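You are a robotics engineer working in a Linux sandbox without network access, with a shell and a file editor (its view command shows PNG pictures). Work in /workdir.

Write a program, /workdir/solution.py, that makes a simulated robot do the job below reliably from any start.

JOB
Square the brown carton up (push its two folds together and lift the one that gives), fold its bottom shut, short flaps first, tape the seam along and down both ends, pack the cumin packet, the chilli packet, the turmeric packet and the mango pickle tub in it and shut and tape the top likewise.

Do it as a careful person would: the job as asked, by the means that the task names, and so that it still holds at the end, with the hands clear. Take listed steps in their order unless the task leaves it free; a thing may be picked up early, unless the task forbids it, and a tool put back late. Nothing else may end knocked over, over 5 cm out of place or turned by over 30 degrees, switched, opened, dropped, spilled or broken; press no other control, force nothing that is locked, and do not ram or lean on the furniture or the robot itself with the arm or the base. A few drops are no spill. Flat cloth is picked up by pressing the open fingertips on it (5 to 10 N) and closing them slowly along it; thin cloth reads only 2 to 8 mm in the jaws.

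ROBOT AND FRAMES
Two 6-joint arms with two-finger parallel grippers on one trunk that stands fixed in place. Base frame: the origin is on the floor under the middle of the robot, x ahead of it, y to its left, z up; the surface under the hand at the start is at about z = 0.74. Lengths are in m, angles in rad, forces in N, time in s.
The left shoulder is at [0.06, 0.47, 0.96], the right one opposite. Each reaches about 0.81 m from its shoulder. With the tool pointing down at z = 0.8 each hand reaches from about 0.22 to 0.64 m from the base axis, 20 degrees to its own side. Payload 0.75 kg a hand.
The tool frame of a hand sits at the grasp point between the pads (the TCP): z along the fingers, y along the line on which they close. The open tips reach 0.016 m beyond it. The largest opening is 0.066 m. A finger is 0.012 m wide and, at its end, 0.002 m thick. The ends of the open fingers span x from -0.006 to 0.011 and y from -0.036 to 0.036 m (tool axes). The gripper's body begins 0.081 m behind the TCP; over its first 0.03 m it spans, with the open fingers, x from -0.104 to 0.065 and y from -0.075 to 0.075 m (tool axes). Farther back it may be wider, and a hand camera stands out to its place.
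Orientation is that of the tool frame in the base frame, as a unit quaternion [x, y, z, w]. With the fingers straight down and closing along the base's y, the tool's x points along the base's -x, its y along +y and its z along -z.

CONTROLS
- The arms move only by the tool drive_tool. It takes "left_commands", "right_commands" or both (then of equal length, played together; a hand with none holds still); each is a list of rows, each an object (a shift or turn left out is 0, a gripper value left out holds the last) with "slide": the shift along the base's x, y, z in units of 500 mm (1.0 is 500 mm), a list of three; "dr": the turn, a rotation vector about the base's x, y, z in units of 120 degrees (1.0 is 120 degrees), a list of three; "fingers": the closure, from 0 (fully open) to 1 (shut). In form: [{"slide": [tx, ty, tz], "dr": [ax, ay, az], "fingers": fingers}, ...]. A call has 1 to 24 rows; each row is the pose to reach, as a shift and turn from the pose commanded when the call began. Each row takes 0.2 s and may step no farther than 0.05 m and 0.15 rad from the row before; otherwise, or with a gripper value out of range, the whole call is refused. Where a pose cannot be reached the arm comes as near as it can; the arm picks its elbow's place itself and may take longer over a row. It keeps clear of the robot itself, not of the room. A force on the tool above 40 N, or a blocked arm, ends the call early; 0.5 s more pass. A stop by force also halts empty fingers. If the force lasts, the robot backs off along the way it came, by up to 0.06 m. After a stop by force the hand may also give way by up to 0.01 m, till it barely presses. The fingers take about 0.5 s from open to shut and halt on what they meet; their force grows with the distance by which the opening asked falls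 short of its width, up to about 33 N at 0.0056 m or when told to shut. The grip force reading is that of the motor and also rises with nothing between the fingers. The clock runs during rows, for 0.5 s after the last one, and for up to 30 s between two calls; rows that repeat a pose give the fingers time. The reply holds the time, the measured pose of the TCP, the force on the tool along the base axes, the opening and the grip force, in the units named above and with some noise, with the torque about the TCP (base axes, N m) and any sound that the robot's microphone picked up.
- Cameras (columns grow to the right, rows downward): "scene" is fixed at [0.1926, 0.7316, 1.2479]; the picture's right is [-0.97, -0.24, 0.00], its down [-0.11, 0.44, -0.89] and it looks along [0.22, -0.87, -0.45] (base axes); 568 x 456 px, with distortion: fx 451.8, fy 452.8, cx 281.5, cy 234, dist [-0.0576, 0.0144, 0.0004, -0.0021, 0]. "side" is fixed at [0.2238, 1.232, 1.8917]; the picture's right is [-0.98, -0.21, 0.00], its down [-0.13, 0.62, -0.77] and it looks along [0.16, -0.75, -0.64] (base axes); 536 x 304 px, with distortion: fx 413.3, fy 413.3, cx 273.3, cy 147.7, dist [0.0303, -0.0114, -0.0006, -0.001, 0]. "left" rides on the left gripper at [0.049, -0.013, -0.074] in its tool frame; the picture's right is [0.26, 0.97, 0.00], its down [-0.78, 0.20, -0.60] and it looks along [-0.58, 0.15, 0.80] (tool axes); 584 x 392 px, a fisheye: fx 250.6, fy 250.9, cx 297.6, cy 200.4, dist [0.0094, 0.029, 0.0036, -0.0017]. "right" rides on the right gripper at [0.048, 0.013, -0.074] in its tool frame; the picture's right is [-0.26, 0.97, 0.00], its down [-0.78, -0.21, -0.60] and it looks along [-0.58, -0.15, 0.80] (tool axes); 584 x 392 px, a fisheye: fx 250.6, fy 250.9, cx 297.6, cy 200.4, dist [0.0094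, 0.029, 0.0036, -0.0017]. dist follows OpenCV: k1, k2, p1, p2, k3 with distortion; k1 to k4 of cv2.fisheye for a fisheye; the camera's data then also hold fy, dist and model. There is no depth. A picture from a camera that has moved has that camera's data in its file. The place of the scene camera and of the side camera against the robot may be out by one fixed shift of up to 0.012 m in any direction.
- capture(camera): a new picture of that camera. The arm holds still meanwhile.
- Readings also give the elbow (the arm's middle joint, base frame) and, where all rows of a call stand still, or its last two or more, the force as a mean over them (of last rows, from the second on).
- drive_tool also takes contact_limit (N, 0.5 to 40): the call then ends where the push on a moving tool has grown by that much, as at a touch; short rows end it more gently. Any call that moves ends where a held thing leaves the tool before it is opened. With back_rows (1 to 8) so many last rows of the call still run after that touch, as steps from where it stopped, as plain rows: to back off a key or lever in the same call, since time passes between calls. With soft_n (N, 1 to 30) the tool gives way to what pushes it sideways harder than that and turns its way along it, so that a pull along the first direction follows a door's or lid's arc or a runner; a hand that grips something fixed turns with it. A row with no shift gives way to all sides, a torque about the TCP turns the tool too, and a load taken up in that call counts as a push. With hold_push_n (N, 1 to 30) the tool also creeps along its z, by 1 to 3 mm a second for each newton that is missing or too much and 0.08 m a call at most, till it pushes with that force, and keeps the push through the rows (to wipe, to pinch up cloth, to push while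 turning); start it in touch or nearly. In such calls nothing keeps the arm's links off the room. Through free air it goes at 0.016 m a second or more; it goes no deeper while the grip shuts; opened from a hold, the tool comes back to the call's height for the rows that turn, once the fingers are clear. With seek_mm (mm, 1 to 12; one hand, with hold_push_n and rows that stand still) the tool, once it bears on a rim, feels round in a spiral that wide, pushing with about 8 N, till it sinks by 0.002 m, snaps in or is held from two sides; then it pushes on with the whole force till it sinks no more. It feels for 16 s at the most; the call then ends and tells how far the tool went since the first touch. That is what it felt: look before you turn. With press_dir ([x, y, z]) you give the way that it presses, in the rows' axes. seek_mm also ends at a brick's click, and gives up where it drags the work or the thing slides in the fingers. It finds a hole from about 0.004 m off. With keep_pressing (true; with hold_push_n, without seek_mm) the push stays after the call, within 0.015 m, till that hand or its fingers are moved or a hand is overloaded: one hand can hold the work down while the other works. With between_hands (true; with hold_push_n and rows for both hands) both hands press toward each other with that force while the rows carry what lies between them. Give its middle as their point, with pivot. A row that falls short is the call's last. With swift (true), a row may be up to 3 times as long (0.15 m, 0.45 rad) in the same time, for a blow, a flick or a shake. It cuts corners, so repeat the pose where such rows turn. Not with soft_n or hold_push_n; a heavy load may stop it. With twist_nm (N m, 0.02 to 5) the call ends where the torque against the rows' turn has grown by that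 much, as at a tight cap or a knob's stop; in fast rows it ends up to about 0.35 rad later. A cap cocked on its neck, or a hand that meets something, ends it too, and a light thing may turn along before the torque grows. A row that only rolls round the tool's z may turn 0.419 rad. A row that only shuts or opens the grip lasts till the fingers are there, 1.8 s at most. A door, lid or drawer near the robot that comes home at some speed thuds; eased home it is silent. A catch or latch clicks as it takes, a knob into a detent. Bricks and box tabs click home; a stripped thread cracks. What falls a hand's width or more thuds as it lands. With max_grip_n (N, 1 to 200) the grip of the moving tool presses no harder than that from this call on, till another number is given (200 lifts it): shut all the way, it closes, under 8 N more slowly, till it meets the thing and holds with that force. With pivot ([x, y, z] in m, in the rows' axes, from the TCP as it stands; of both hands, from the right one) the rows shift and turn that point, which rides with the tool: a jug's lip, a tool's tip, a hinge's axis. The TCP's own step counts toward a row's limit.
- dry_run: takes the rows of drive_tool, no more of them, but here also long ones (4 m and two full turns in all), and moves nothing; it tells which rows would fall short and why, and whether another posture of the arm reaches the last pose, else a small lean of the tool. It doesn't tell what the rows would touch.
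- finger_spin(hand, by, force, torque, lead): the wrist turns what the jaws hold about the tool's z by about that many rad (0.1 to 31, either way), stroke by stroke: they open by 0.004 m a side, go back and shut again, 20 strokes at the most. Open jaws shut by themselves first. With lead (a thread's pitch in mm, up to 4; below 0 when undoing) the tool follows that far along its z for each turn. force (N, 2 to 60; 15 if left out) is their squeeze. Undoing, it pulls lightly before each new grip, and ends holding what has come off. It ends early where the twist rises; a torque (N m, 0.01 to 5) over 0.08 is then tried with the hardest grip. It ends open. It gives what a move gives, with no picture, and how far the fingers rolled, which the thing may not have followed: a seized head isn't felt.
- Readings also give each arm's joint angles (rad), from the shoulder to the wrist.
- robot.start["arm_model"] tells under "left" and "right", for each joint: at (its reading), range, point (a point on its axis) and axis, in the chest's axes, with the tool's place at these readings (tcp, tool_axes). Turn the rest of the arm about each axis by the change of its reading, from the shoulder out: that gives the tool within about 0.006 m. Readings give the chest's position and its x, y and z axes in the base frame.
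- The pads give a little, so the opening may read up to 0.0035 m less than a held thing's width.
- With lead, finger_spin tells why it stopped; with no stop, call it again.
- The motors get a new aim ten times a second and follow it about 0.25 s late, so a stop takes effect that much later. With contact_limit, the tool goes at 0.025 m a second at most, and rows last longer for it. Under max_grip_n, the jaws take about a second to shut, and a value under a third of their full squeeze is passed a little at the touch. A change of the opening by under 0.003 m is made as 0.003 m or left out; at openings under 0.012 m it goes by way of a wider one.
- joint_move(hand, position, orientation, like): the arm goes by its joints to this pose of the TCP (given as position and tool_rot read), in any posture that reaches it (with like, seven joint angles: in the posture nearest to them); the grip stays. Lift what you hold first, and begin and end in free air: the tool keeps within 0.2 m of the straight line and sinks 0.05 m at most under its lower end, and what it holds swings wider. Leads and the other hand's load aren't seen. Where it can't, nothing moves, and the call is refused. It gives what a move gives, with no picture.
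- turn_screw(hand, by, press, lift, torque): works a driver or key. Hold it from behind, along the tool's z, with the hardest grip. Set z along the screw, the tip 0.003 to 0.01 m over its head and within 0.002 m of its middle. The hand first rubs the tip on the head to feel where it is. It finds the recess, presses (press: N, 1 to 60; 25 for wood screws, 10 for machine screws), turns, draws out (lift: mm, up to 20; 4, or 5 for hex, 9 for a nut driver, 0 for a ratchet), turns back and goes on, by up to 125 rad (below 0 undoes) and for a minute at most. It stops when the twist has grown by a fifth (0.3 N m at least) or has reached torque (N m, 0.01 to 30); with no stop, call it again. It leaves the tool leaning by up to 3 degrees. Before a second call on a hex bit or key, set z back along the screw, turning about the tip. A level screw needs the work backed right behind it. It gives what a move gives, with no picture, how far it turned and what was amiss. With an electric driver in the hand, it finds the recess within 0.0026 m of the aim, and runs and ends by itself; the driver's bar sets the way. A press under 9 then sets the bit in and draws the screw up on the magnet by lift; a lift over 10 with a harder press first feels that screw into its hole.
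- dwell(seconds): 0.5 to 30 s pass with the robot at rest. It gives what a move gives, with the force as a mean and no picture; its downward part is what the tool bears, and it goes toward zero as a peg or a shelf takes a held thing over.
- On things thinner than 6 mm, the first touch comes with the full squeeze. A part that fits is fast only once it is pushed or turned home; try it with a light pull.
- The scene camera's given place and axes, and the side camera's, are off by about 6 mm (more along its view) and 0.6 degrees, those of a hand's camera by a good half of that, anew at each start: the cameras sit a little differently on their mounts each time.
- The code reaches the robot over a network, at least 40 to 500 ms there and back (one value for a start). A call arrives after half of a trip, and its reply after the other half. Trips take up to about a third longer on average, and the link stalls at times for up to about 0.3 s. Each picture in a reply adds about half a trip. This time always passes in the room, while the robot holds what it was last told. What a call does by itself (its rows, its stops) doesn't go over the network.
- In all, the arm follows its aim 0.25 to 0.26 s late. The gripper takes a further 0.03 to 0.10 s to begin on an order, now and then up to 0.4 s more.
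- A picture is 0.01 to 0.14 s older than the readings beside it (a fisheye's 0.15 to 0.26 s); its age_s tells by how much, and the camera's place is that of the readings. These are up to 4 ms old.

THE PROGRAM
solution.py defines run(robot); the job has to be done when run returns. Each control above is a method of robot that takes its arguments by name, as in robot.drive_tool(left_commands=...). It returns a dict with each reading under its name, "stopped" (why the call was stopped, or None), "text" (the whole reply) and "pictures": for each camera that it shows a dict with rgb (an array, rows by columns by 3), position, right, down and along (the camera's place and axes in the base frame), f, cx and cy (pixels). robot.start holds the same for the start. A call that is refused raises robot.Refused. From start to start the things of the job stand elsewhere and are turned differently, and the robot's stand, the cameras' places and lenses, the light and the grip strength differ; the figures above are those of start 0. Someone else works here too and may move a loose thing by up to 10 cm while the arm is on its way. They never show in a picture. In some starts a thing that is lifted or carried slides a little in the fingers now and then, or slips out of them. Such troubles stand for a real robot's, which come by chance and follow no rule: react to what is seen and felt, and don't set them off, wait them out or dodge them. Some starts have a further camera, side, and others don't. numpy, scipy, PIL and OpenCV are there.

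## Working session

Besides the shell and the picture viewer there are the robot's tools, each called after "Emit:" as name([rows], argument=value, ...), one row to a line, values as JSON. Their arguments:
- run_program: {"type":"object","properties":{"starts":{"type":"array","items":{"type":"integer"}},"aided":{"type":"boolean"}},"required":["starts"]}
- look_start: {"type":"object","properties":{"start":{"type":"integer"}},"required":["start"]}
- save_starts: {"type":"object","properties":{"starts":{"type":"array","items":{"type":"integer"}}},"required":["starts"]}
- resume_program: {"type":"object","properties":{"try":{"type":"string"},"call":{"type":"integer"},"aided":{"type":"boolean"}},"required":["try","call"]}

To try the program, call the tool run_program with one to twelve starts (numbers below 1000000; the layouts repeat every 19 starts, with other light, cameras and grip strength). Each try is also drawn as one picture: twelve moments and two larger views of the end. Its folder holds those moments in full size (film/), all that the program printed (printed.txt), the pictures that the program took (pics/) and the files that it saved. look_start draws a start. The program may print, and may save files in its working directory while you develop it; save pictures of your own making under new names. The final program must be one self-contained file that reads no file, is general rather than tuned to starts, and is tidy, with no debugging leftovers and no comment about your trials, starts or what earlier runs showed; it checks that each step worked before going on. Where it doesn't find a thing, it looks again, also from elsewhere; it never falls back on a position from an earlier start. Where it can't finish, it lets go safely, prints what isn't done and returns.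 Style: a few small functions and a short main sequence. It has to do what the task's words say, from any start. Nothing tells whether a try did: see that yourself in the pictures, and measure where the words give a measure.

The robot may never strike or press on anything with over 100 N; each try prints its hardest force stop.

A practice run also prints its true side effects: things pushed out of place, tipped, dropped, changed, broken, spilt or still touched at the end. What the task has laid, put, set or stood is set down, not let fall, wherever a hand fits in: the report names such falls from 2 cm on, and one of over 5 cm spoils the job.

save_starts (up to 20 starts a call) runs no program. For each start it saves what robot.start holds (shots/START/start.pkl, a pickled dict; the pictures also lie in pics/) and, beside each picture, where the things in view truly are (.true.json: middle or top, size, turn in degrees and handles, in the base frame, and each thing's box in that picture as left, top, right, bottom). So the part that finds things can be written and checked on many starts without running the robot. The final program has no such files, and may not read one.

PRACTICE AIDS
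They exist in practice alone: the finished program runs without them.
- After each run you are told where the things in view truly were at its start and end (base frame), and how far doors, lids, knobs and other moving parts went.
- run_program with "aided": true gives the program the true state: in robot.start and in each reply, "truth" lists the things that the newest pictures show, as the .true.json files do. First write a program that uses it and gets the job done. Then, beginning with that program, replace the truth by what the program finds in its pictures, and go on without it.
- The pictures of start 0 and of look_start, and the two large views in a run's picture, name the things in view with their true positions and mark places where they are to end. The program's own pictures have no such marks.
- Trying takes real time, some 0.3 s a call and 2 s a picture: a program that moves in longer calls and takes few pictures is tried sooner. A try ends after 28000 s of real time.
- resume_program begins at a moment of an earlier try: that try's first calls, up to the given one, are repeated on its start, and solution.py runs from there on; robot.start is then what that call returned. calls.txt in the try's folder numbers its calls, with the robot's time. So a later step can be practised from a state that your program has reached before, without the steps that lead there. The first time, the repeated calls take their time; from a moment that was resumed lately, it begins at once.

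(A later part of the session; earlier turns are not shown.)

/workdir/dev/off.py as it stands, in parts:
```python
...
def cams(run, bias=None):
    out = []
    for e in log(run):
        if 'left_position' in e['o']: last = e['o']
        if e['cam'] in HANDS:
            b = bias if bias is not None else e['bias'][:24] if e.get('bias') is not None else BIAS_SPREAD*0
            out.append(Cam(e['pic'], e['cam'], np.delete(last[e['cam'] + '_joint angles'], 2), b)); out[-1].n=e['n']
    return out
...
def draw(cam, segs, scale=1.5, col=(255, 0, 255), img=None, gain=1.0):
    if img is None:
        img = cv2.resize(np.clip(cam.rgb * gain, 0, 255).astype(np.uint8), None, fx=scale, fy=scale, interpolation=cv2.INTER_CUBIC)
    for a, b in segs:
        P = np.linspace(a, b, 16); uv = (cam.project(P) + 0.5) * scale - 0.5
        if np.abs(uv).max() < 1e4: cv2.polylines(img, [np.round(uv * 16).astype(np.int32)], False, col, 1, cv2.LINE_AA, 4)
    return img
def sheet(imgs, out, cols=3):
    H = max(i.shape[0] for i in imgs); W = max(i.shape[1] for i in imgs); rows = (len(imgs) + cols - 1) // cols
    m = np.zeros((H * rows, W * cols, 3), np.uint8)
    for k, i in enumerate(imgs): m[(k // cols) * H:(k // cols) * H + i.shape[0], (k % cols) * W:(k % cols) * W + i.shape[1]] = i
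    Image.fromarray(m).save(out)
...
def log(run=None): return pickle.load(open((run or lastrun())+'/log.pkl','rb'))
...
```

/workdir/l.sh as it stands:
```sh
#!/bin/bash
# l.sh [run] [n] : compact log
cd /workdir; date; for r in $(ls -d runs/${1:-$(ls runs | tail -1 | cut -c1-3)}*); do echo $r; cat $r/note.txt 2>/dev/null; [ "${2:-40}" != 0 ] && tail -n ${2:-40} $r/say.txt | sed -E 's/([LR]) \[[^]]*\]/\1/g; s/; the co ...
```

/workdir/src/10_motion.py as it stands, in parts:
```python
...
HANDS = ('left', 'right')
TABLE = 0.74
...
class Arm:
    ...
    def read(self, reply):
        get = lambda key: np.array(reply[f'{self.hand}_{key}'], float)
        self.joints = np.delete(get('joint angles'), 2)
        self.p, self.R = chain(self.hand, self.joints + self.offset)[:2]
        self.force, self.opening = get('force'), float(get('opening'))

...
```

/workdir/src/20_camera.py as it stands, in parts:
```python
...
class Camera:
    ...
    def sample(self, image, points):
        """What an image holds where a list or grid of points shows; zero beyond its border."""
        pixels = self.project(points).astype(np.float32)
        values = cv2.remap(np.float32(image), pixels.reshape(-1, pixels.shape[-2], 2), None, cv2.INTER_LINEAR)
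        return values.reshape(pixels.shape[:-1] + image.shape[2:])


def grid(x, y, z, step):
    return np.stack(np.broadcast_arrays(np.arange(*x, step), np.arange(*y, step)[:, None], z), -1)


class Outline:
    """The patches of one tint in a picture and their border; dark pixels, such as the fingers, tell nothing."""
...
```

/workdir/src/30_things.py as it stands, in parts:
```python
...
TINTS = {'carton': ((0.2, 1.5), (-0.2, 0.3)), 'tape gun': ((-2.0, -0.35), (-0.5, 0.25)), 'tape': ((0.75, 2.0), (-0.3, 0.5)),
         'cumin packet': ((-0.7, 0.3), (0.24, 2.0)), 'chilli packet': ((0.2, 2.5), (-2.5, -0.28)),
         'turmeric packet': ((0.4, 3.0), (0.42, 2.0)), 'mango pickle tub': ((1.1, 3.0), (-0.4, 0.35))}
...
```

```bash
cd /workdir; ./l.sh 053 0 | cut -c1-200
```

```text
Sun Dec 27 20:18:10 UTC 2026
runs/053_start1
#0 ===== 0 square the carton up 0s
#3 carton ok [0.84, 0.9] [384,65,-1] vs expected [-66,65,-1] err [-1,-5,-1]  1 
#31 calibrated [0.386, 0.069, 0.136, 2.12] 0.99 [5,0,-3,0,0,0,0,0,0,-1,0,1] [-3,-1,1,0,0,0,1,0,0,-2,-1,-2]
#34 tape ok [0.53, 0.95] [421,-268,1] vs expected [-29,-268,1] err [2,-1,1]   
#42 carton ok [0.91, 0.99] [340,84,1] vs expected [5,-3,1] err [3,-2,0]  2 
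#76 carton ok [0.9, 0.96] [340,90,1] vs expected [-1,6,-1] err [4,1,0]  88 
#88 carton ok [0.7, 0.72] [326,85,90] vs expected [-9,-2,0] err [5,0,0] [0,15,30,0]  
#88 ===== 1 fold the bottom shut 156s
#96 carton ok [0.71, 0.93] [325,86,90] vs expected [-1,1,0] err [5,0,0] [0,76,30,0]  lb=79 rb=80
#104 carton ok [0.7, 0.93] [325,85,90] vs expected [0,-1,0] err [5,0,0] [0,76,30,0]  lb=79 rb=80
#112 carton ok [0.71, 0.93] [325,85,90] vs expected [0,0,0] err [5,0,0] [0,76,30,0]  lb=79 rb=80
#112 ial(job): steps(job)
                    ~~~~~^^^^^
  File "solution.py", line 1411, in steps
    if first <= k <= last: note('=====', k, name, f"{job.rig.reply['time_s']:.0f}s"); step(job); dump()
                                                                                      ~~~~^^^^^
  File "solution.py", line 1300, in shut_bottom
    self.shut('right', self.place(0.325, 0.35), self.place(0.32, 0.22), -15)
    ~~~~~~~~~^^^^^^^^^^^^^^^^^^^^^^^^^^^^^^^^^^^^^^^^^^^^^^^^^^^^^^^^^^^^^^^
  File "solution.py", line 1279, in shut
    ensure(rig, 'fold the short flaps', lambda: fold_short_flaps(rig, box), lambda: min(box.flaps[1::2]) > 35, box)
    ~~~~~~^^^^^^^^^^^^^^^^^^^^^^^^^^^^^^^^^^^^^^^^^^^^^^^^^^^^^^^^^^^^^^^^^^^^^^^^^^^^^^^^^^^^^^^^^^^^^^^^^^^^^^^^^
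  File "solution.py", line 1224, in ensure
    raise Failed(f'could not {what}')
<run_path>.Failed: could not fold the short flaps

runs/053_start18
#0 ===== 0 square the carton up 0s
#3 carton NOT FOUND [0.74, 0.55, 0.74, 0.55, 0.43, 0.09, 0.46, 0.09, 0.73, 0.55] [450,0,0] vs expected [0,0,0] err [65,-20,0]  2 
#6 carton NOT FOUND [0.66, 0.55, 0.66, 0.55, 0.44, 0.12, 0.48, 0.09, 0.67, 0.55] [450,0,0] vs expected [0,0,0] err [65,-20,0]  3 
#9 carton ok [0.71, 0.66] [379,24,0] vs expected [-71,24,0] err [-6,4,0]  1 
#37 calibrated [0.389, 0.02, 0.235, 2.257] 0.97 [-2,-2,1,0,0,0,0,0,-1,-1,0,1] [0,-1,2,0,0,0,3,0,0,-9,-2,-1]
#40 tape NOT FOUND [0.36, 0.56] [450,0,0] vs expected [0,0,0]    
#43 tape ok [0.63, 0.85] [423,-321,1] vs expected [-27,-321,1] err [4,-4,1]   
#51 carton ok [0.93, 0.99] [340,35,0] vs expected [5,1,0] err [6,0,0]  2 
#83 carton ok [0.94, 0.96] [337,39,-1] vs expected [-2,4,-1] err [4,3,0]  87 
#95 carton ok [0.7, 0.7] [329,38,89] vs expected [-6,4,-1] err [10,3,-1] [0,15,30,0]  
#95 ===== 1 fold the bottom shut 159s
#103 carton ok [0.69, 0.93] [325,41,89] vs expected [-4,3,0] err [6,2,-1] [0,76,30,0]  lb=78 rb=80
#111 carton ok [0.7, 0.92] [326,43,88] vs expected [1,1,0] err [7,3,-2] [0,76,30,0]  lb=80 rb=80
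#119 carton ok [0.7, 0.92] [327,42,89] vs expected [1,-1,0] err [8,1,-1] [0,76,30,0]  lb=80 rb=80
#119 ial(job): steps(job)
                    ~~~~~^^^^^
  File "solution.py", line 1411, in steps
    if first <= k <= last: note('=====', k, name, f"{job.rig.reply['time_s']:.0f}s"); step(job); dump()
                                                                                      ~~~~^^^^^
  File "solution.py", line 1300, in shut_bottom
    self.shut('right', self.place(0.325, 0.35), self.place(0.32, 0.22), -15)
    ~~~~~~~~~^^^^^^^^^^^^^^^^^^^^^^^^^^^^^^^^^^^^^^^^^^^^^^^^^^^^^^^^^^^^^^^
  File "solution.py", line 1279, in shut
    ensure(rig, 'fold the short flaps', lambda: fold_short_flaps(rig, box), lambda: min(box.flaps[1::2]) > 35, box)
    ~~~~~~^^^^^^^^^^^^^^^^^^^^^^^^^^^^^^^^^^^^^^^^^^^^^^^^^^^^^^^^^^^^^^^^^^^^^^^^^^^^^^^^^^^^^^^^^^^^^^^^^^^^^^^^^
  File "solution.py", line 1224, in ensure
    raise Failed(f'could not {what}')
<run_path>.Failed: could not fold the short flaps

runs/053_start3
#0 ===== 0 square the carton up 0s
#3 carton ok [0.85, 0.69] [414,72,-27] vs expected [-36,72,-27] err [19,7,-1]  0 
#31 calibrated [0.396, 0.066, -26.026, 1.998] 0.97 [3,-2,-4,0,0,0,-1,0,0,3,0,-1] [3,-1,-3,0,0,0,-1,-1,0,2,0,-2]
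#34 tape ok [0.63, 0.98] [422,-259,7] vs expected [-28,-259,7] err [1,1,3]   
#42 carton ok [0.97, 0.99] [345,97,0] vs expected [10,2,0] err [1,2,0]  2 
#77 carton ok [0.91, 0.96] [343,113,0] vs expected [-2,15,0] err [1,6,-1]  86 
#89 carton ok [0.71, 0.67] [324,112,89] vs expected [-11,17,-1] err [7,4,0] [0,15,45,0]  
#89 ===== 1 fold the bottom shut 138s
#97 carton ok [0.72, 0.92] [317,118,87] vs expected [-7,5,-2] err [3,4,-2] [0,76,45,76]  lb=78 rb=79
#114 carton ok [0.95, 0.83] [319,116,89] vs expected [2,-2,2] err [4,2,1] [42,88,15,88]  bb=41 lb=85
#125 carton ok [0.93, 0.82] [318,7,-15] vs expected [-2,7,0] err [1,3,0] [30,88,15,88]  bb=41 lb=85
#135 carton ok [0.93, 0.58] [314,-16,-13] vs expected [-4,-23,2] err [3,3,0] [52,88,30,88]  bb=53 bt=8 fb=24
#135 ===== 2 tape the bottom 244s
#138 tape ok [0.82, 0.89] [420,-260,5] vs expected [-3,-1,-2]    
#142 tape ok [0.93, 0.79] [420,-260,4] vs expected [0,0,-1] err [-1,0,0]   
#160 hold_edge  stopped in row 6 (left hand): the force on the tool passed its limit at 46 N (the readings are from after the stop); the commanded pose is now the measured one
#161 withdraw  thud 
#166 carton ok [0.9, 0.73] [432,126,-12] vs expected [118,142,1] err [4,5,1] [75,90,30,90]  bb=42 bt=6 fb=23 lb=86 rb=86
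#169 is_taped False
#172 tape NOT FOUND [0.3, 0.0] [420,-260,4] vs expected [0,0,0]    
#175 tape NOT FOUND [0.32, 0.01] [420,-260,4] vs expected [0,0,0]    
#178 tape NOT FOUND [0.28, 0.07] [420,-260,4] vs expected [0,0,0]    
#178 olution.py", line 1433, in trial
    def trial(job): steps(job)
                    ~~~~~^^^^^
  File "solution.py", line 1411, in steps
    if first <= k <= last: note('=====', k, name, f"{job.rig.reply['time_s']:.0f}s"); step(job); dump()
                                                                                      ~~~~^^^^^
  File "solution.py", line 1305, in tape_bottom
    self.tape(aside)
    ~~~~~~~~~^^^^^^^
  File "solution.py", line 1297, in tape
    ensure(rig, 'tape the seam', step, lambda: is_taped(rig, box), box)
    ~~~~~~^^^^^^^^^^^^^^^^^^^^^^^^^^^^^^^^^^^^^^^^^^^^^^^^^^^^^^^^^^^^^
  File "solution.py", line 1216, in ensure
    step()
    ~~~~^^
  File "solution.py", line 1289, in step
    locate(rig, gun)
    ~~~~~~^^^^^^^^^^
  File "solution.py", line 760, in locate
    raise Failed(f'the {thing.name} was not found')
<run_path>.Failed: the tape gun was not found

runs/053_start4
#0 ===== 0 square the carton up 0s
#3 carton NOT FOUND [0.68, 0.32, 0.68, 0.32, 0.24, 0.03, 0.31, 0.11, 0.69, 0.32] [450,0,0] vs expected [0,0,0] err [126,-39,-10]  2 
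#6 carton NOT FOUND [0.57, 0.39, 0.58, 0.4, 0.42, 0.22, 0.44, 0.48, 0.58, 0.39] [450,0,0] vs expected [0,0,0] err [126,-39,-10]  3 
#9 carton NOT FOUND [0.62, 0.34, 0.63, 0.35, 0.19, 0.06, 0.24, 0.13, 0.62, 0.34] [450,0,0] vs expected [0,0,0] err [126,-39,-10]  3 
#9 Traceback (most recent call last):
  File "solution.py", line 1425, in run
    try: trial(job)
         ~~~~~^^^^^
  File "solution.py", line 1433, in trial
    def trial(job): steps(job)
                    ~~~~~^^^^^
  File "solution.py", line 1411, in steps
    if first <= k <= last: note('=====', k, name, f"{job.rig.reply['time_s']:.0f}s"); step(job); dump()
                                                                                      ~~~~^^^^^
  File "solution.py", line 1240, in square
    calibrate(rig, flat)
    ~~~~~~~~~^^^^^^^^^^^
  File "solution.py", line 766, in calibrate
    locate(rig, flat)
    ~~~~~~^^^^^^^^^^^
  File "solution.py", line 760, in locate
    raise Failed(f'the {thing.name} was not found')
<run_path>.Failed: the carton was not found

runs/053_start6
#0 ===== 0 square the carton up 0s
#3 carton ok [0.8, 0.7] [391,205,3] vs expected [-59,205,3] err [9,37,-1]  0 
#31 calibrated [0.388, 0.165, 3.119, 2.326] 0.98 [4,-3,-12,0,0,0,-1,0,0,4,-1,-1] [2,-2,-7,0,0,0,-1,0,0,1,1,-1]
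#34 tape ok [0.79, 0.95] [466,-170,3] vs expected [16,-170,3] err [2,-4,0]   
#42 carton ok [0.94, 0.99] [342,179,3] vs expected [7,-7,3] err [8,-4,-1]  1 
#75 carton ok [0.88, 0.94] [344,186,2] vs expected [2,7,-2] err [10,-1,0]  88 
#87 carton NOT FOUND [0.26, 0.12] [335,185,90] vs expected [0,0,0] err [21,-1,2] [0,0,0,0]  
#90 carton ok [0.73, 0.65] [318,181,88] vs expected [-17,-4,-2] err [3,-5,0] [0,30,60,0]  
#90 ===== 1 fold the bottom shut 160s
#98 carton NOT FOUND [0.27, 0.03] [318,181,88] vs expected [0,0,0] err [5,-2,0] [0,76,60,76]  lb=79 rb=79
#101 carton ok [0.74, 0.65] [315,177,87] vs expected [-3,-4,-1] err [2,-6,-1] [0,76,60,76]  lb=79 rb=79
#118 carton ok [0.95, 0.82] [318,183,86] vs expected [3,7,-1] err [6,-2,-1] [42,88,15,88]  bb=43 lb=86
#129 carton ok [0.94, 0.81] [318,55,-14] vs expected [-2,4,1] err [4,-1,0] [42,88,15,88]  bb=43 lb=86
#139 carton ok [0.91, 0.89] [312,37,-12] vs expected [-5,-18,2] err [5,0,1] [52,88,52,88]  bb=53 bt=4 fb=41
#139 ===== 2 tape the bottom 282s
#142 tape ok [0.83, 0.84] [466,-168,3] vs expected [0,1,0]    
#146 tape ok [0.87, 0.73] [464,-170,2] vs expected [-2,-2,-1] err [0,-4,-1]   
#158 roll_tape  rip 
#161 roll_tape  rip, rip 
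#166 roll_tape  rip, rip, rip, rip rip 
#167 roll_tape  rip 
#168 roll_tape  rip, rip 
#169 roll_tape  snap 
#180 carton ok [0.95, 0.89] [311,39,-11] vs expected [-1,1,1] err [5,-1,1] [90,90,90,90]  bt=4
#183 is_taped False
#186 tape ok [0.83, 0.88] [466,-202,9] vs expected [-1,-2,6] err [2,-3,0]   
#190 tape ok [0.86, 0.6] [463,-203,8] vs expected [-3,-1,-1] err [-1,-4,-1]   
#205 roll_tape  rip, rip 
#210 roll_tape  rip, rip, rip, rip rip 
#211 roll_tape  rip 
#212 roll_tape  rip, rip 
#213 roll_tape  snap 
#224 carton ok [0.95, 0.91] [311,40,-11] vs expected [0,1,0] err [4,-2,1] [90,90,90,90]  bt=4
#227 is_taped False
#230 tape ok [0.84, 0.77] [469,-197,4] vs expected [2,2,1] err [2,-1,0]   
#234 tape NOT FOUND [0.87, 0.45] [469,-197,4] vs expected [0,0,0] err [2,-1,0]   
#240 carton ok [0.95, 0.89] [310,40,-11] vs expected [0,0,0] err [4,-2,1] [90,90,90,90]  bt=4
#243 is_taped False
#243 Traceback (most recent call last):
  File "solution.py", line 1425, in run
    try: trial(job)
         ~~~~~^^^^^
  File "solution.py", line 1433, in trial
    def trial(job): steps(job)
                    ~~~~~^^^^^
  File "solution.py", line 1411, in steps
    if first <= k <= last: note('=====', k, name, f"{job.rig.reply['time_s']:.0f}s"); step(job); dump()
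                                                                                      ~~~~^^^^^
  File "solution.py", line 1305, in tape_bottom
    self.tape(aside)
    ~~~~~~~~~^^^^^^^
  File "solution.py", line 1297, in tape
    ensure(rig, 'tape the seam', step, lambda: is_taped(rig, box), box)
    ~~~~~~^^^^^^^^^^^^^^^^^^^^^^^^^^^^^^^^^^^^^^^^^^^^^^^^^^^^^^^^^^^^^
  File "solution.py", line 1224, in ensure
    raise Failed(f'could not {what}')
<run_path>.Failed: could not tape the seam

runs/053_start7
#0 ===== 0 square the carton up 0s
#3 carton ok [0.83, 0.65] [389,177,-3] vs expected [-61,177,-3] err [4,7,-3]  1 
#31 calibrated [0.39, 0.172, -0.232, 1.871] 0.99 [2,-4,-6,0,0,0,1,0,0,-4,-1,1] [4,2,-4,0,0,0,0,0,0,-1,-1,-2]
#34 tape ok [0.73, 0.95] [425,-165,2] vs expected [-25,-165,2] err [6,2,2]   
#42 carton ok [0.93, 0.99] [344,191,4] vs expected [9,1,4] err [6,4,0]  2 
#50 carton ok [0.94, 0.99] [337,188,3] vs expected [2,-2,3] err [6,4,0]  2 
#85 carton ok [0.89, 0.9] [340,203,2] vs expected [3,16,-1] err [8,5,-1]  88 
#97 carton ok [0.72, 0.7] [326,204,89] vs expected [-9,14,-1] err [9,5,0] [0,15,30,0]  
#97 ===== 1 fold the bottom shut 153s
#105 carton ok [0.71, 0.92] [324,207,87] vs expected [-2,4,-2] err [7,5,-2] [0,76,30,76]  lb=78 rb=80
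#122 carton ok [0.95, 0.85] [325,207,88] vs expected [1,0,1] err [8,3,0] [42,88,15,88]  bb=41 lb=85
#133 carton ok [0.96, 0.76] [322,59,-16] vs expected [2,4,-1] err [6,3,-1] [30,88,0,88]  bb=40 lb=85
#143 carton ok [0.9, 0.79] [322,45,-15] vs expected [0,-13,1] err [8,3,-1] [52,88,52,88]  bb=53 bt=6 fb=52
#143 ===== 2 tape the bottom 261s
#146 tape ok [0.86, 0.81] [425,-167,1] vs expected [0,-2,-1]    
#150 tape ok [0.95, 0.6] [426,-168,0] vs expected [1,-1,-1] err [7,-1,0]   
#165 roll_tape  rip, rip 
#170 roll_tape  rip, rip, rip, rip rip 
#172 roll_tape  rip, rip 
#173 roll_tape  snap 
#185 carton ok [0.94, 0.78] [320,51,-15] vs expected [-2,5,0] err [7,4,-1] [90,90,90,90]  bt=6
#188 is_taped False
#191 tape ok [0.87, 0.8] [426,-192,2] vs expected [1,3,0] err [7,1,1]   
#195 tape ok [0.9, 0.65] [426,-195,1] vs expected [1,-3,-1] err [7,-2,0]   
#215 roll_tape  rip rip 
#217 roll_tape  rip, rip 
#218 roll_tape  snap 
#230 carton ok [0.93, 0.77] [318,53,-14] vs expected [-2,2,1] err [7,4,-1] [90,90,90,90]  bt=6
#233 is_taped False
#236 tape ok [0.89, 0.8] [428,-194,2] vs expected [3,1,0] err [7,0,1]   
#240 tape ok [0.89, 0.53] [436,-195,1] vs expected [8,-1,0] err [15,-1,0]   
#255 roll_tape  rip, rip 
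#260 roll_tape  rip, rip, rip rip 
#262 roll_tape  rip, rip 
#263 roll_tape  snap 
#275 carton ok [0.94, 0.78] [317,55,-13] vs expected [-2,2,1] err [7,3,0] [90,90,90,90]  bt=6
#278 is_taped False
#278 Traceback (most recent call last):
  File "solution.py", line 1425, in run
    try: trial(job)
         ~~~~~^^^^^
  File "solution.py", line 1433, in trial
    def trial(job): steps(job)
                    ~~~~~^^^^^
  File "solution.py", line 1411, in steps
    if first <= k <= last: note('=====', k, name, f"{job.rig.reply['time_s']:.0f}s"); step(job); dump()
                                                                                      ~~~~^^^^^
  File "solution.py", line 1305, in tape_bottom
    self.tape(aside)
    ~~~~~~~~~^^^^^^^
  File "solution.py", line 1297, in tape
    ensure(rig, 'tape the seam', step, lambda: is_taped(rig, box), box)
    ~~~~~~^^^^^^^^^^^^^^^^^^^^^^^^^^^^^^^^^^^^^^^^^^^^^^^^^^^^^^^^^^^^^
  File "solution.py", line 1224, in ensure
    raise Failed(f'could not {what}')
<run_path>.Failed: could not tape the seam
```

```bash
cd /workdir; rm -f tmp/a.png; cat > tmp/t1.py <<'E'
exec(open('/workdir/dev/off.py').read())
def vote_img(c, tint, scale=0.7):
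    o=Outline(c,tint); im=draw(c,[],1,gain=1.3).astype(float)
    im[o.vote>0]=im[o.vote>0]*0.6+np.array([255,0,255])*0.4
    im[o.vote==0]=im[o.vote==0]*0.6+np.array([0,0,255])*0.4
    return cv2.resize(im.astype(np.uint8),None,fx=scale,fy=scale,interpolation=cv2.INTER_AREA)
if __name__=='__main__':
    C=cams('/workdir/runs/053_start4')[:2]+cams('/workdir/runs/053_start18')[:2]
    sheet([x for c in C for x in (draw(c,[],0.7,gain=1.3),vote_img(c,TINTS['carton']))],'/workdir/tmp/a.png',4)
E
python3 tmp/t1.py
```

```text
(no output)
```

View /workdir/tmp/a.png

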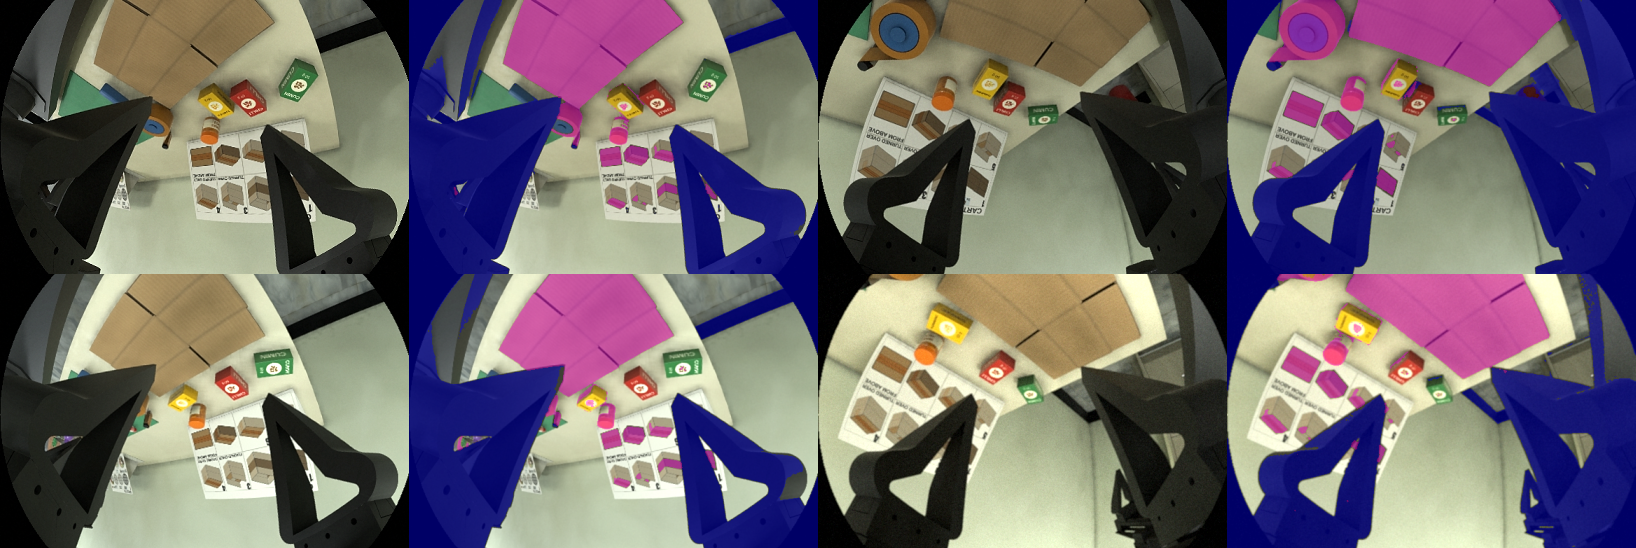

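```bash
cd /workdir; rm -f tmp/a.png; cat > tmp/t2.py <<'E'
exec(open('/workdir/tmp/t1.py').read().split("if __name")[0])
C=[c for c in cams('/workdir/runs/053_start1') if c.n in (87,88,95,96)]+[c for c in cams('/workdir/runs/053_start6') if c.n in (86,87,134+4,139)]
sheet([x for c in C for x in (draw(c,[],0.7,gain=1.3),vote_img(c,TINTS['carton']))],'/workdir/tmp/a.png',4)
E
python3 tmp/t2.py
```

```text
(no output)
```

View /workdir/tmp/a.png

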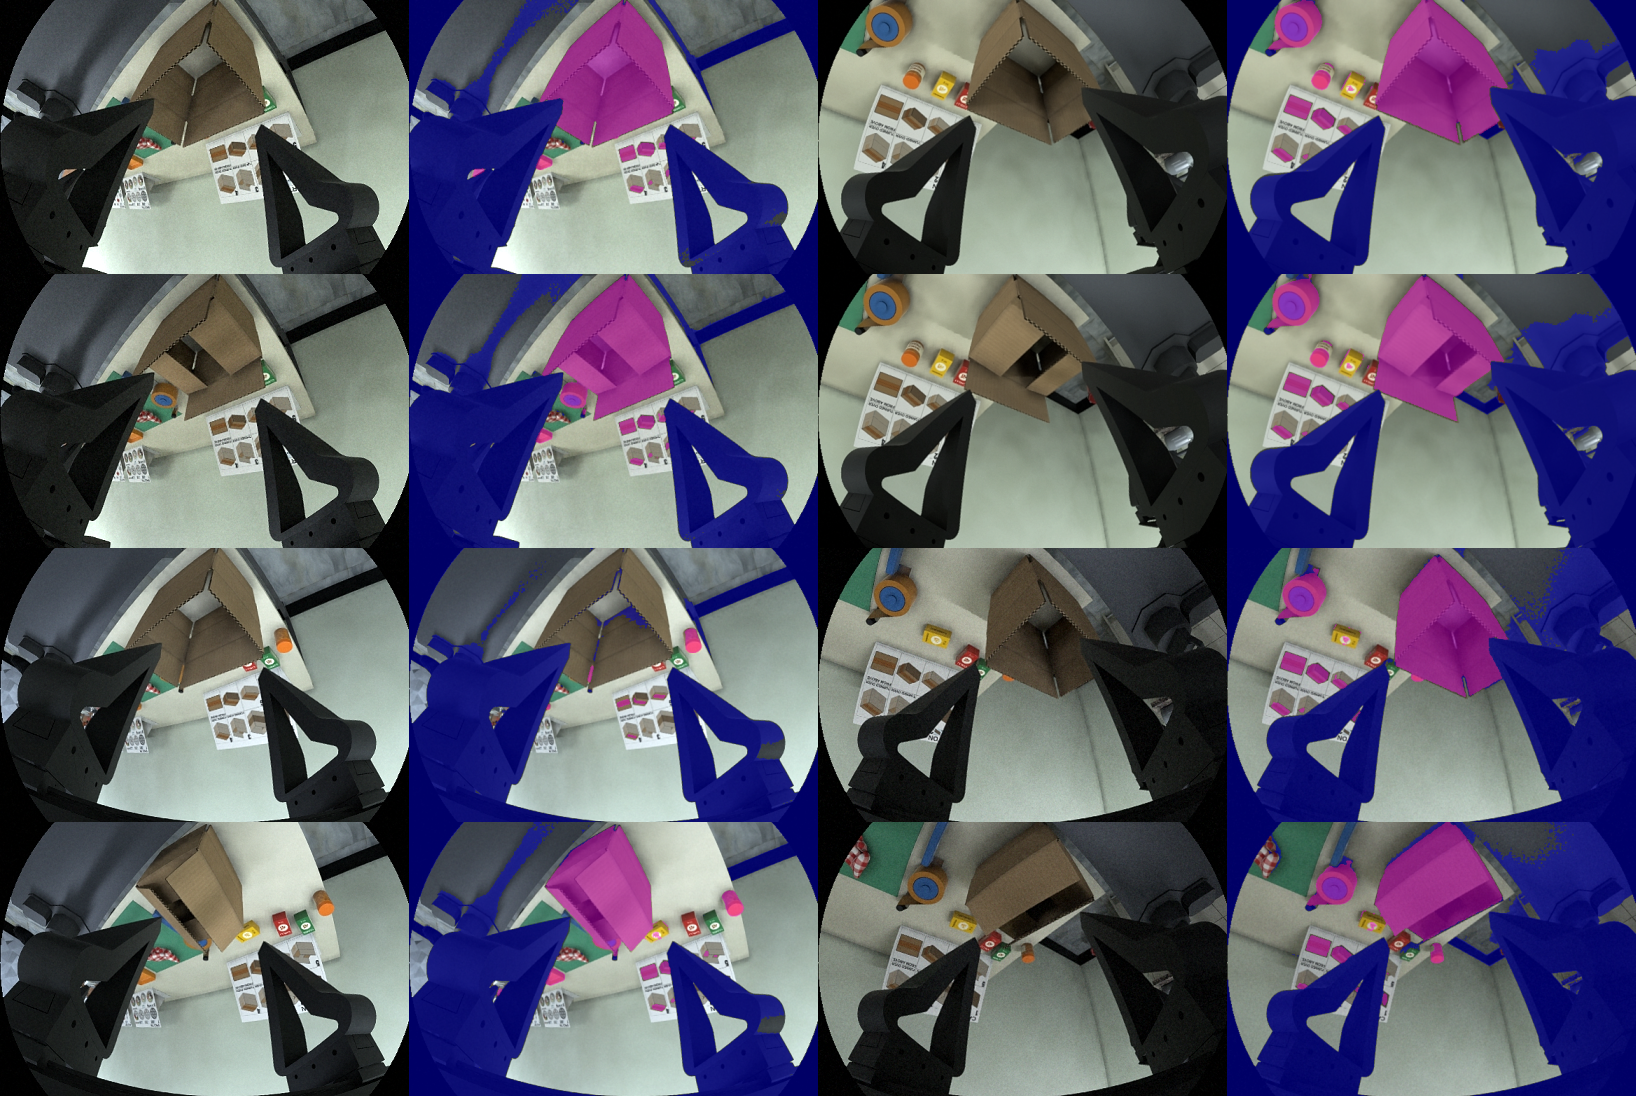

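```bash
cd /workdir; sed -n '/^#12[6-9]/,/^#166/p' runs/053_start3/say.txt | sed -E 's/; the commanded pose is now the measured one//' | cut -c1-210
```

```text
#126 224s fold_long_flaps L[353,135,1039] e[1,-1,-2] 1d F[1,-2,5] o0 R[291,-90,1051] e[0,-1,1] 0d F[0,1,5] o0 C[337,78,866] 165 90 bb=41 lb=85  
#127 225s fold_long_flaps L[346,111,992] e[1,0,0] 0d F[1,0,5] o0 R[297,-68,981] e[0,-1,0] 0d F[2,1,5] o0 C[337,78,866] 165 90 bb=41 lb=85  
#128 227s fold_long_flaps R[308,-29,936] e[2,4,2] 1d F[1,-1,22] o0 C[340,87,866] 166 90   
#129 231s fold_long_flaps L[327,42,936] e[15,9,10] 3d F[2,8,18] o0 R[308,-29,936] e[-1,5,-1] 1d F[0,-9,22] o0 C[334,61,866] 166 91 bt=18 fb=42 ft=-5  
#130 232s fold_long_flaps L[327,42,936] e[15,7,10] 3d F[0,10,21] o0 R[308,-29,936] e[-1,3,-1] 1d F[-3,-6,12] o0 C[334,60,866] 166 91 bt=18 fb=43 ft=-5  
#132 241s fold_long_flaps L[345,105,1007] e[-1,0,1] 1d F[7,-6,-2] o0 R[291,-92,1007] e[1,1,3] 1d F[6,8,0] o0 C[327,56,866] 167 90 bb=53 bt=8 fb=24  
#133 244s survey L[228,135,1139] e[-1,2,2] 0d F[0,0,-5] o66 R[228,-122,1139] e[1,2,-1] 1d F[-3,-9,-7] o66 C[327,56,866] 167 90 bb=53 bt=8 fb=24  
carton ok [0.93, 0.58] [314,-16,-13] vs expected [-4,-23,2] err [3,3,0] [52,88,30,88]  bb=53 bt=8 fb=24
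===== 2 tape the bottom 244s
#136 249s survey L[304,-64,1048] e[1,0,-1] 1d F[-7,18,-8] o66 R[332,-388,1048] e[0,0,0] 0d F[0,1,5] o66 C[327,56,866] 167 90 bb=53 bt=8 fb=24  
tape ok [0.82, 0.89] [420,-260,5] vs expected [-3,-1,-2]    
#139 252s park L[300,300,1040] e[-2,-2,1] 1d F[6,-5,3] o66 C[327,56,866] 167 90 bb=53 bt=8 fb=24  
#140 257s take_gun R[376,-281,982] e[-1,-1,-2] 0d F[0,0,3] o66 C[327,56,866] 167 90 bb=53 bt=8 fb=24  
#141 258s take_gun R[376,-281,842] e[-1,1,2] 1d F[1,1,4] o66 C[327,56,866] 167 90 bb=53 bt=8 fb=24  
tape ok [0.93, 0.79] [420,-260,4] vs expected [0,0,-1] err [-1,0,0]   
#143 260s take_gun R[377,-280,802] e[1,-2,0] 0d F[2,0,3] o66 C[327,56,866] 167 90 bb=53 bt=8 fb=24  
#144 261s take_gun R[377,-280,762] e[0,2,1] 0d F[-4,-5,6] o66 C[327,56,866] 167 90 bb=53 bt=8 fb=24  
#145 263s take_gun R[377,-280,762] e[2,3,1] 1d F[-3,-1,4] o22 C[327,56,866] 167 90 bb=53 bt=8 fb=24  
#146 267s take_gun R[377,-280,912] e[0,-2,-2] 0d F[-11,-4,-4] o22 C[327,56,866] 167 90 bb=53 bt=8 fb=24  
#147 269s take_gun R[377,-280,1054] e[0,-2,-1] 1d F[1,0,-11] o22 C[327,56,866] 167 90 bb=53 bt=8 fb=24  
#148 272s hold_seam L[231,3,1027] e[0,0,-1] 1d F[-2,12,-4] o66 C[327,56,866] 167 90 bb=53 bt=8 fb=24  
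#149 272s hold_seam L[231,3,997] e[2,1,0] 0d F[1,-2,5] o66 C[327,56,866] 167 90 bb=53 bt=8 fb=24  
#150 275s hold_seam L[231,3,937] e[-1,1,-1] 1d F[1,-4,24] o64 C[329,67,866] 166 90 bt=7 fb=19  
#151 278s roll_tape R[485,-79,1086] e[-3,2,3] 1d F[-13,-9,-10] o22 C[329,67,866] 166 90 bt=7 fb=19  
#152 279s roll_tape R[482,-48,1056] e[0,0,0] 0d F[-6,-5,-3] o22 C[329,68,866] 166 90 bt=7 fb=19  
#153 280s roll_tape R[468,-45,1056] e[-3,6,-3] 1d F[18,10,-3] o22 C[329,67,866] 166 90 bt=7 fb=19  
#154 283s roll_tape R[468,-45,1102] e[-5,7,3] 1d F[5,1,-10] o22 C[329,67,866] 166 90 bt=7 fb=19  
#155 285s roll_tape R[466,-44,1124] e[-3,4,2] 1d F[-2,-1,-11] o22 C[329,67,866] 166 90 bt=7 fb=19  
#156 286s roll_tape R[450,-40,1122] e[-4,5,-4] 1d F[10,8,-2] o22 C[329,67,866] 166 90 bt=7 fb=19  
#157 289s roll_tape R[385,-25,1116] e[31,-19,-19] 4d F[19,8,0] o24 C[328,65,867] 165 90 bt=8 fb=20  
#158 290s hold_edge L[227,3,955] e[-8,-2,1] 1d F[0,-4,-4] o66 C[296,83,873] 171 91 bb=57 bt=7 fb=18  
#159 293s hold_edge L[329,53,964] e[-26,-13,7] 4d F[-17,10,6] o3 C[396,117,883] 155 97 bb=50 bt=15 fb=21  
#160 295s hold_edge L[329,53,934] e[-8,-11,27] 4d F[0,0,1] o5 C[411,109,868] 155 92 bb=53 bt=17 fb=21 rb=86  stopped in row 6 (left hand): the force on the tool passed its limit at 46 N (the readings are from a
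hold_edge  stopped in row 6 (left hand): the force on the tool passed its limit at 46 N (the readings are from after the stop)
#161 296s withdraw L[321,41,962] e[24,12,-4] 5d F[-3,2,8] o65 R[423,-52,1096] e[35,-21,-9] 5d F[-1,-1,1] o65 C[434,188,866] 170 90 bb=51 bt=6 fb=48 ft=6  thud 
withdraw  thud 
#162 298s withdraw L[342,81,1020] e[26,15,-10] 5d F[1,0,-7] o66 C[445,196,866] 167 90 bb=42 bt=6 fb=23 lb=86 rb=86  
#163 299s withdraw R[447,-102,1112] e[36,-20,-13] 4d F[13,6,1] o65 C[445,196,866] 167 90 bb=42 bt=6 fb=23 lb=86 rb=86  
#164 302s survey L[223,113,1139] e[25,17,-8] 5d F[0,0,-7] o66 R[223,-145,1139] e[35,-21,-12] 3d F[5,7,5] o65 C[445,196,866] 167 90 bb=42 bt=6 fb=23 lb=86 rb=86  
carton ok [0.9, 0.73] [432,126,-12] vs expected [118,142,1] err [4,5,1] [75,90,30,90]  bb=42 bt=6 fb=23 lb=86 rb=86
#167 307s is_taped L[309,259,1177] e[-2,1,0] 0d F[4,-6,7] o66 R[354,-112,1124] e[2,1,-2] 5d F[-14,-10,-9] o65 C[445,196,866] 167 90 bb=42 bt=6 fb=23 lb=86 rb=86  
is_taped False
#170 311s survey L[302,-65,1048] e[2,0,-2] 1d F[-6,19,-7] o66 R[330,-389,1048] e[1,0,2] 6d F[7,1,4] o65 C[445,196,866] 167 90 bb=42 bt=6 fb=23 lb=86 rb=86  
tape NOT FOUND [0.3, 0.0] [420,-260,4] vs expected [0,0,0]    
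#173 313s survey L[328,-6,1065] e[3,-3,4] 2d F[9,-16,4] o66 R[410,-382,1065] e[0,1,-4] 2d F[-9,-1,-5] o65 C[445,196,866] 167 90 bb=42 bt=6 fb=23 lb=86 rb=86  
tape NOT FOUND [0.32, 0.01] [420,-260,4] vs expected [0,0,0]    
#176 316s survey L[257,-93,1033] e[-3,1,-2] 1d F[-2,15,-4] o66 R[272,-364,1033] e[2,0,5] 3d F[6,1,4] o65 C[445,196,866] 167 90 bb=42 bt=6 fb=23 lb=86 rb=86  
tape NOT FOUND [0.28, 0.07] [420,-260,4] vs expected [0,0,0]    
olution.py", line 1433, in trial
    def trial(job): steps(job)
                    ~~~~~^^^^^
  File "solution.py", line 1411, in steps
    if first <= k <= last: note('=====', k, name, f"{job.rig.reply['time_s']:.0f}s"); step(job); dump()
                                                                                      ~~~~^^^^^
  File "solution.py", line 1305, in tape_bottom
    self.tape(aside)
    ~~~~~~~~~^^^^^^^
  File "solution.py", line 1297, in tape
    ensure(rig, 'tape the seam', step, lambda: is_taped(rig, box), box)
    ~~~~~~^^^^^^^^^^^^^^^^^^^^^^^^^^^^^^^^^^^^^^^^^^^^^^^^^^^^^^^^^^^^^
  File "solution.py", line 1216, in ensure
    step()
    ~~~~^^
  File "solution.py", line 1289, in step
    locate(rig, gun)
    ~~~~~~^^^^^^^^^^
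  File "solution.py", line 760, in locate
    raise Failed(f'the {thing.name} was not found')
<run_path>.Failed: the tape gun was not found
```

```bash
cd /workdir; cat > tmp/t3.py <<'E'
exec(open('/workdir/dev/off.py').read())
for s in (6,18,1):
  run=f'/workdir/runs/053_start{s}'
  for h in HANDS:
    out=[]
    for c in cams(run):
        if c.hand!=h: continue
        sm=cv2.GaussianBlur(c.rgb.astype(np.float32),(0,0),0.7); raw=np.log(sm+4)@[[1,-1],[0,2],[-1,-1]]
        ref=(raw-c.tint)[0,0]
        t=c.sample(np.dstack([raw,c.light]),grid((0.23,0.68),(-0.2,0.35),TABLE,0.01)).reshape(-1,3)
        br=t[(t[:,2]>0.75*np.percentile(t[:,2],95))&(t[:,0]<0.45)]
        m=np.median(br,0) if len(br) else np.zeros(3)
        out.append(f"{c.n}:{ref[0]*100:.0f}/{m[0]*100:.0f},{m[1]*100:.0f},{m[2]:.0f}")
    print(s,h,' '.join(out))
E
python3 tmp/t3.py
```

```text
6 left 2:4/3,10,155 5:4/3,10,157 8:4/4,10,140 11:4/3,11,158 14:4/3,10,153 17:4/3,10,146 22:4/3,10,138 27:4/4,11,145 30:4/4,10,146 33:4/3,10,162 41:4/4,10,166 74:4/28,11,126 86:29/3,10,164 89:6/4,11,143 97:29/3,10,154 100:4/4,10,148 117:5/4,10,157 128:4/3,10,157 138:4/3,10,166 141:4/4,11,150 179:3/3,10,165 182:3/3,10,158 185:4/4,11,149 223:3/3,10,165 226:3/3,10,171 229:4/4,11,149 239:3/3,10,154 242:3/3,10,160
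6 right 3:8/8,10,117 6:8/8,10,133 9:8/8,10,116 12:9/8,10,125 15:7/7,10,119 18:8/8,10,123 23:7/7,10,129 28:7/8,10,123 31:8/8,10,129 34:8/8,10,132 42:8/8,10,128 75:9/10,11,122 87:9/9,11,125 90:9/9,11,118 98:9/9,11,125 101:9/9,11,116 118:9/9,11,126 129:9/9,11,118 139:9/9,10,113 142:9/8,10,122 146:9/8,11,125 180:9/9,11,117 183:8/8,9,158 186:9/8,10,130 190:8/8,10,134 224:9/9,11,118 227:8/8,9,135 230:9/8,10,119 234:8/8,10,139 240:9/9,11,114 243:8/8,9,148
18 left 2:14/16,18,169 5:16/16,18,167 8:13/16,17,173 11:14/15,17,172 14:14/17,17,164 17:12/14,18,181 20:15/17,18,167 23:18/18,20,147 28:14/15,18,186 33:15/17,17,165 36:16/16,17,183 39:14/15,18,168 42:16/16,18,165 50:14/16,18,167 82:11/16,18,181 94:11/14,18,182 102:11/14,18,173 110:11/14,18,170 118:11/14,18,188
18 right 3:22/22,20,175 6:22/23,20,159 9:18/23,19,165 12:21/23,20,174 15:21/22,19,178 18:22/23,20,151 21:26/26,20,159 24:25/25,21,152 29:23/23,20,150 34:21/23,20,169 37:21/22,19,166 40:22/23,20,159 43:21/24,21,165 51:22/24,20,169 83:25/26,21,167 95:26/26,21,164 103:25/25,21,169 111:25/26,21,160 119:25/26,21,162
1 left 2:9/10,14,137 5:8/10,14,129 8:10/21,15,115 11:8/10,15,137 14:10/20,15,114 17:10/42,15,111 22:9/42,15,100 27:10/41,15,110 30:10/12,15,134 33:9/10,14,139 41:9/11,15,149 75:9/41,16,122 87:9/9,15,152 95:8/10,15,139 103:8/10,15,139 111:9/10,15,143
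1 right 3:10/11,15,141 6:10/12,16,127 9:11/14,15,125 12:10/12,15,127 15:11/43,16,109 18:12/22,16,107 23:11/43,16,117 28:9/12,16,120 31:10/12,15,130 34:11/11,16,138 42:10/13,16,136 76:14/15,16,117 88:14/14,16,131 96:14/14,16,129 104:14/14,16,132 112:14/14,16,122
```

```bash
cd /workdir; rm -f tmp/a.png; cat > tmp/t2.py <<'E'
exec(open('/workdir/tmp/t1.py').read().split("if __name")[0])
C=[c for c in cams('/workdir/runs/053_start6') if c.n in (182,183)]+[c for c in cams('/workdir/runs/053_start7') if c.n in (187,188)]
def warm(c): 
    w=np.clip((c.tint[...,0])/1.2,0,1); return cv2.applyColorMap(np.uint8(w*255),cv2.COLORMAP_TURBO)[...,::-1][:250,120:480].copy()
sheet([cv2.resize(x,None,fx=1.1,fy=1.1) for x in [draw(c,[],1,gain=1.5)[:250,120:480] for c in C]+[warm(c) for c in C]],'/workdir/tmp/a.png',4)
E
python3 tmp/t2.py
```

```text
(no output)
```

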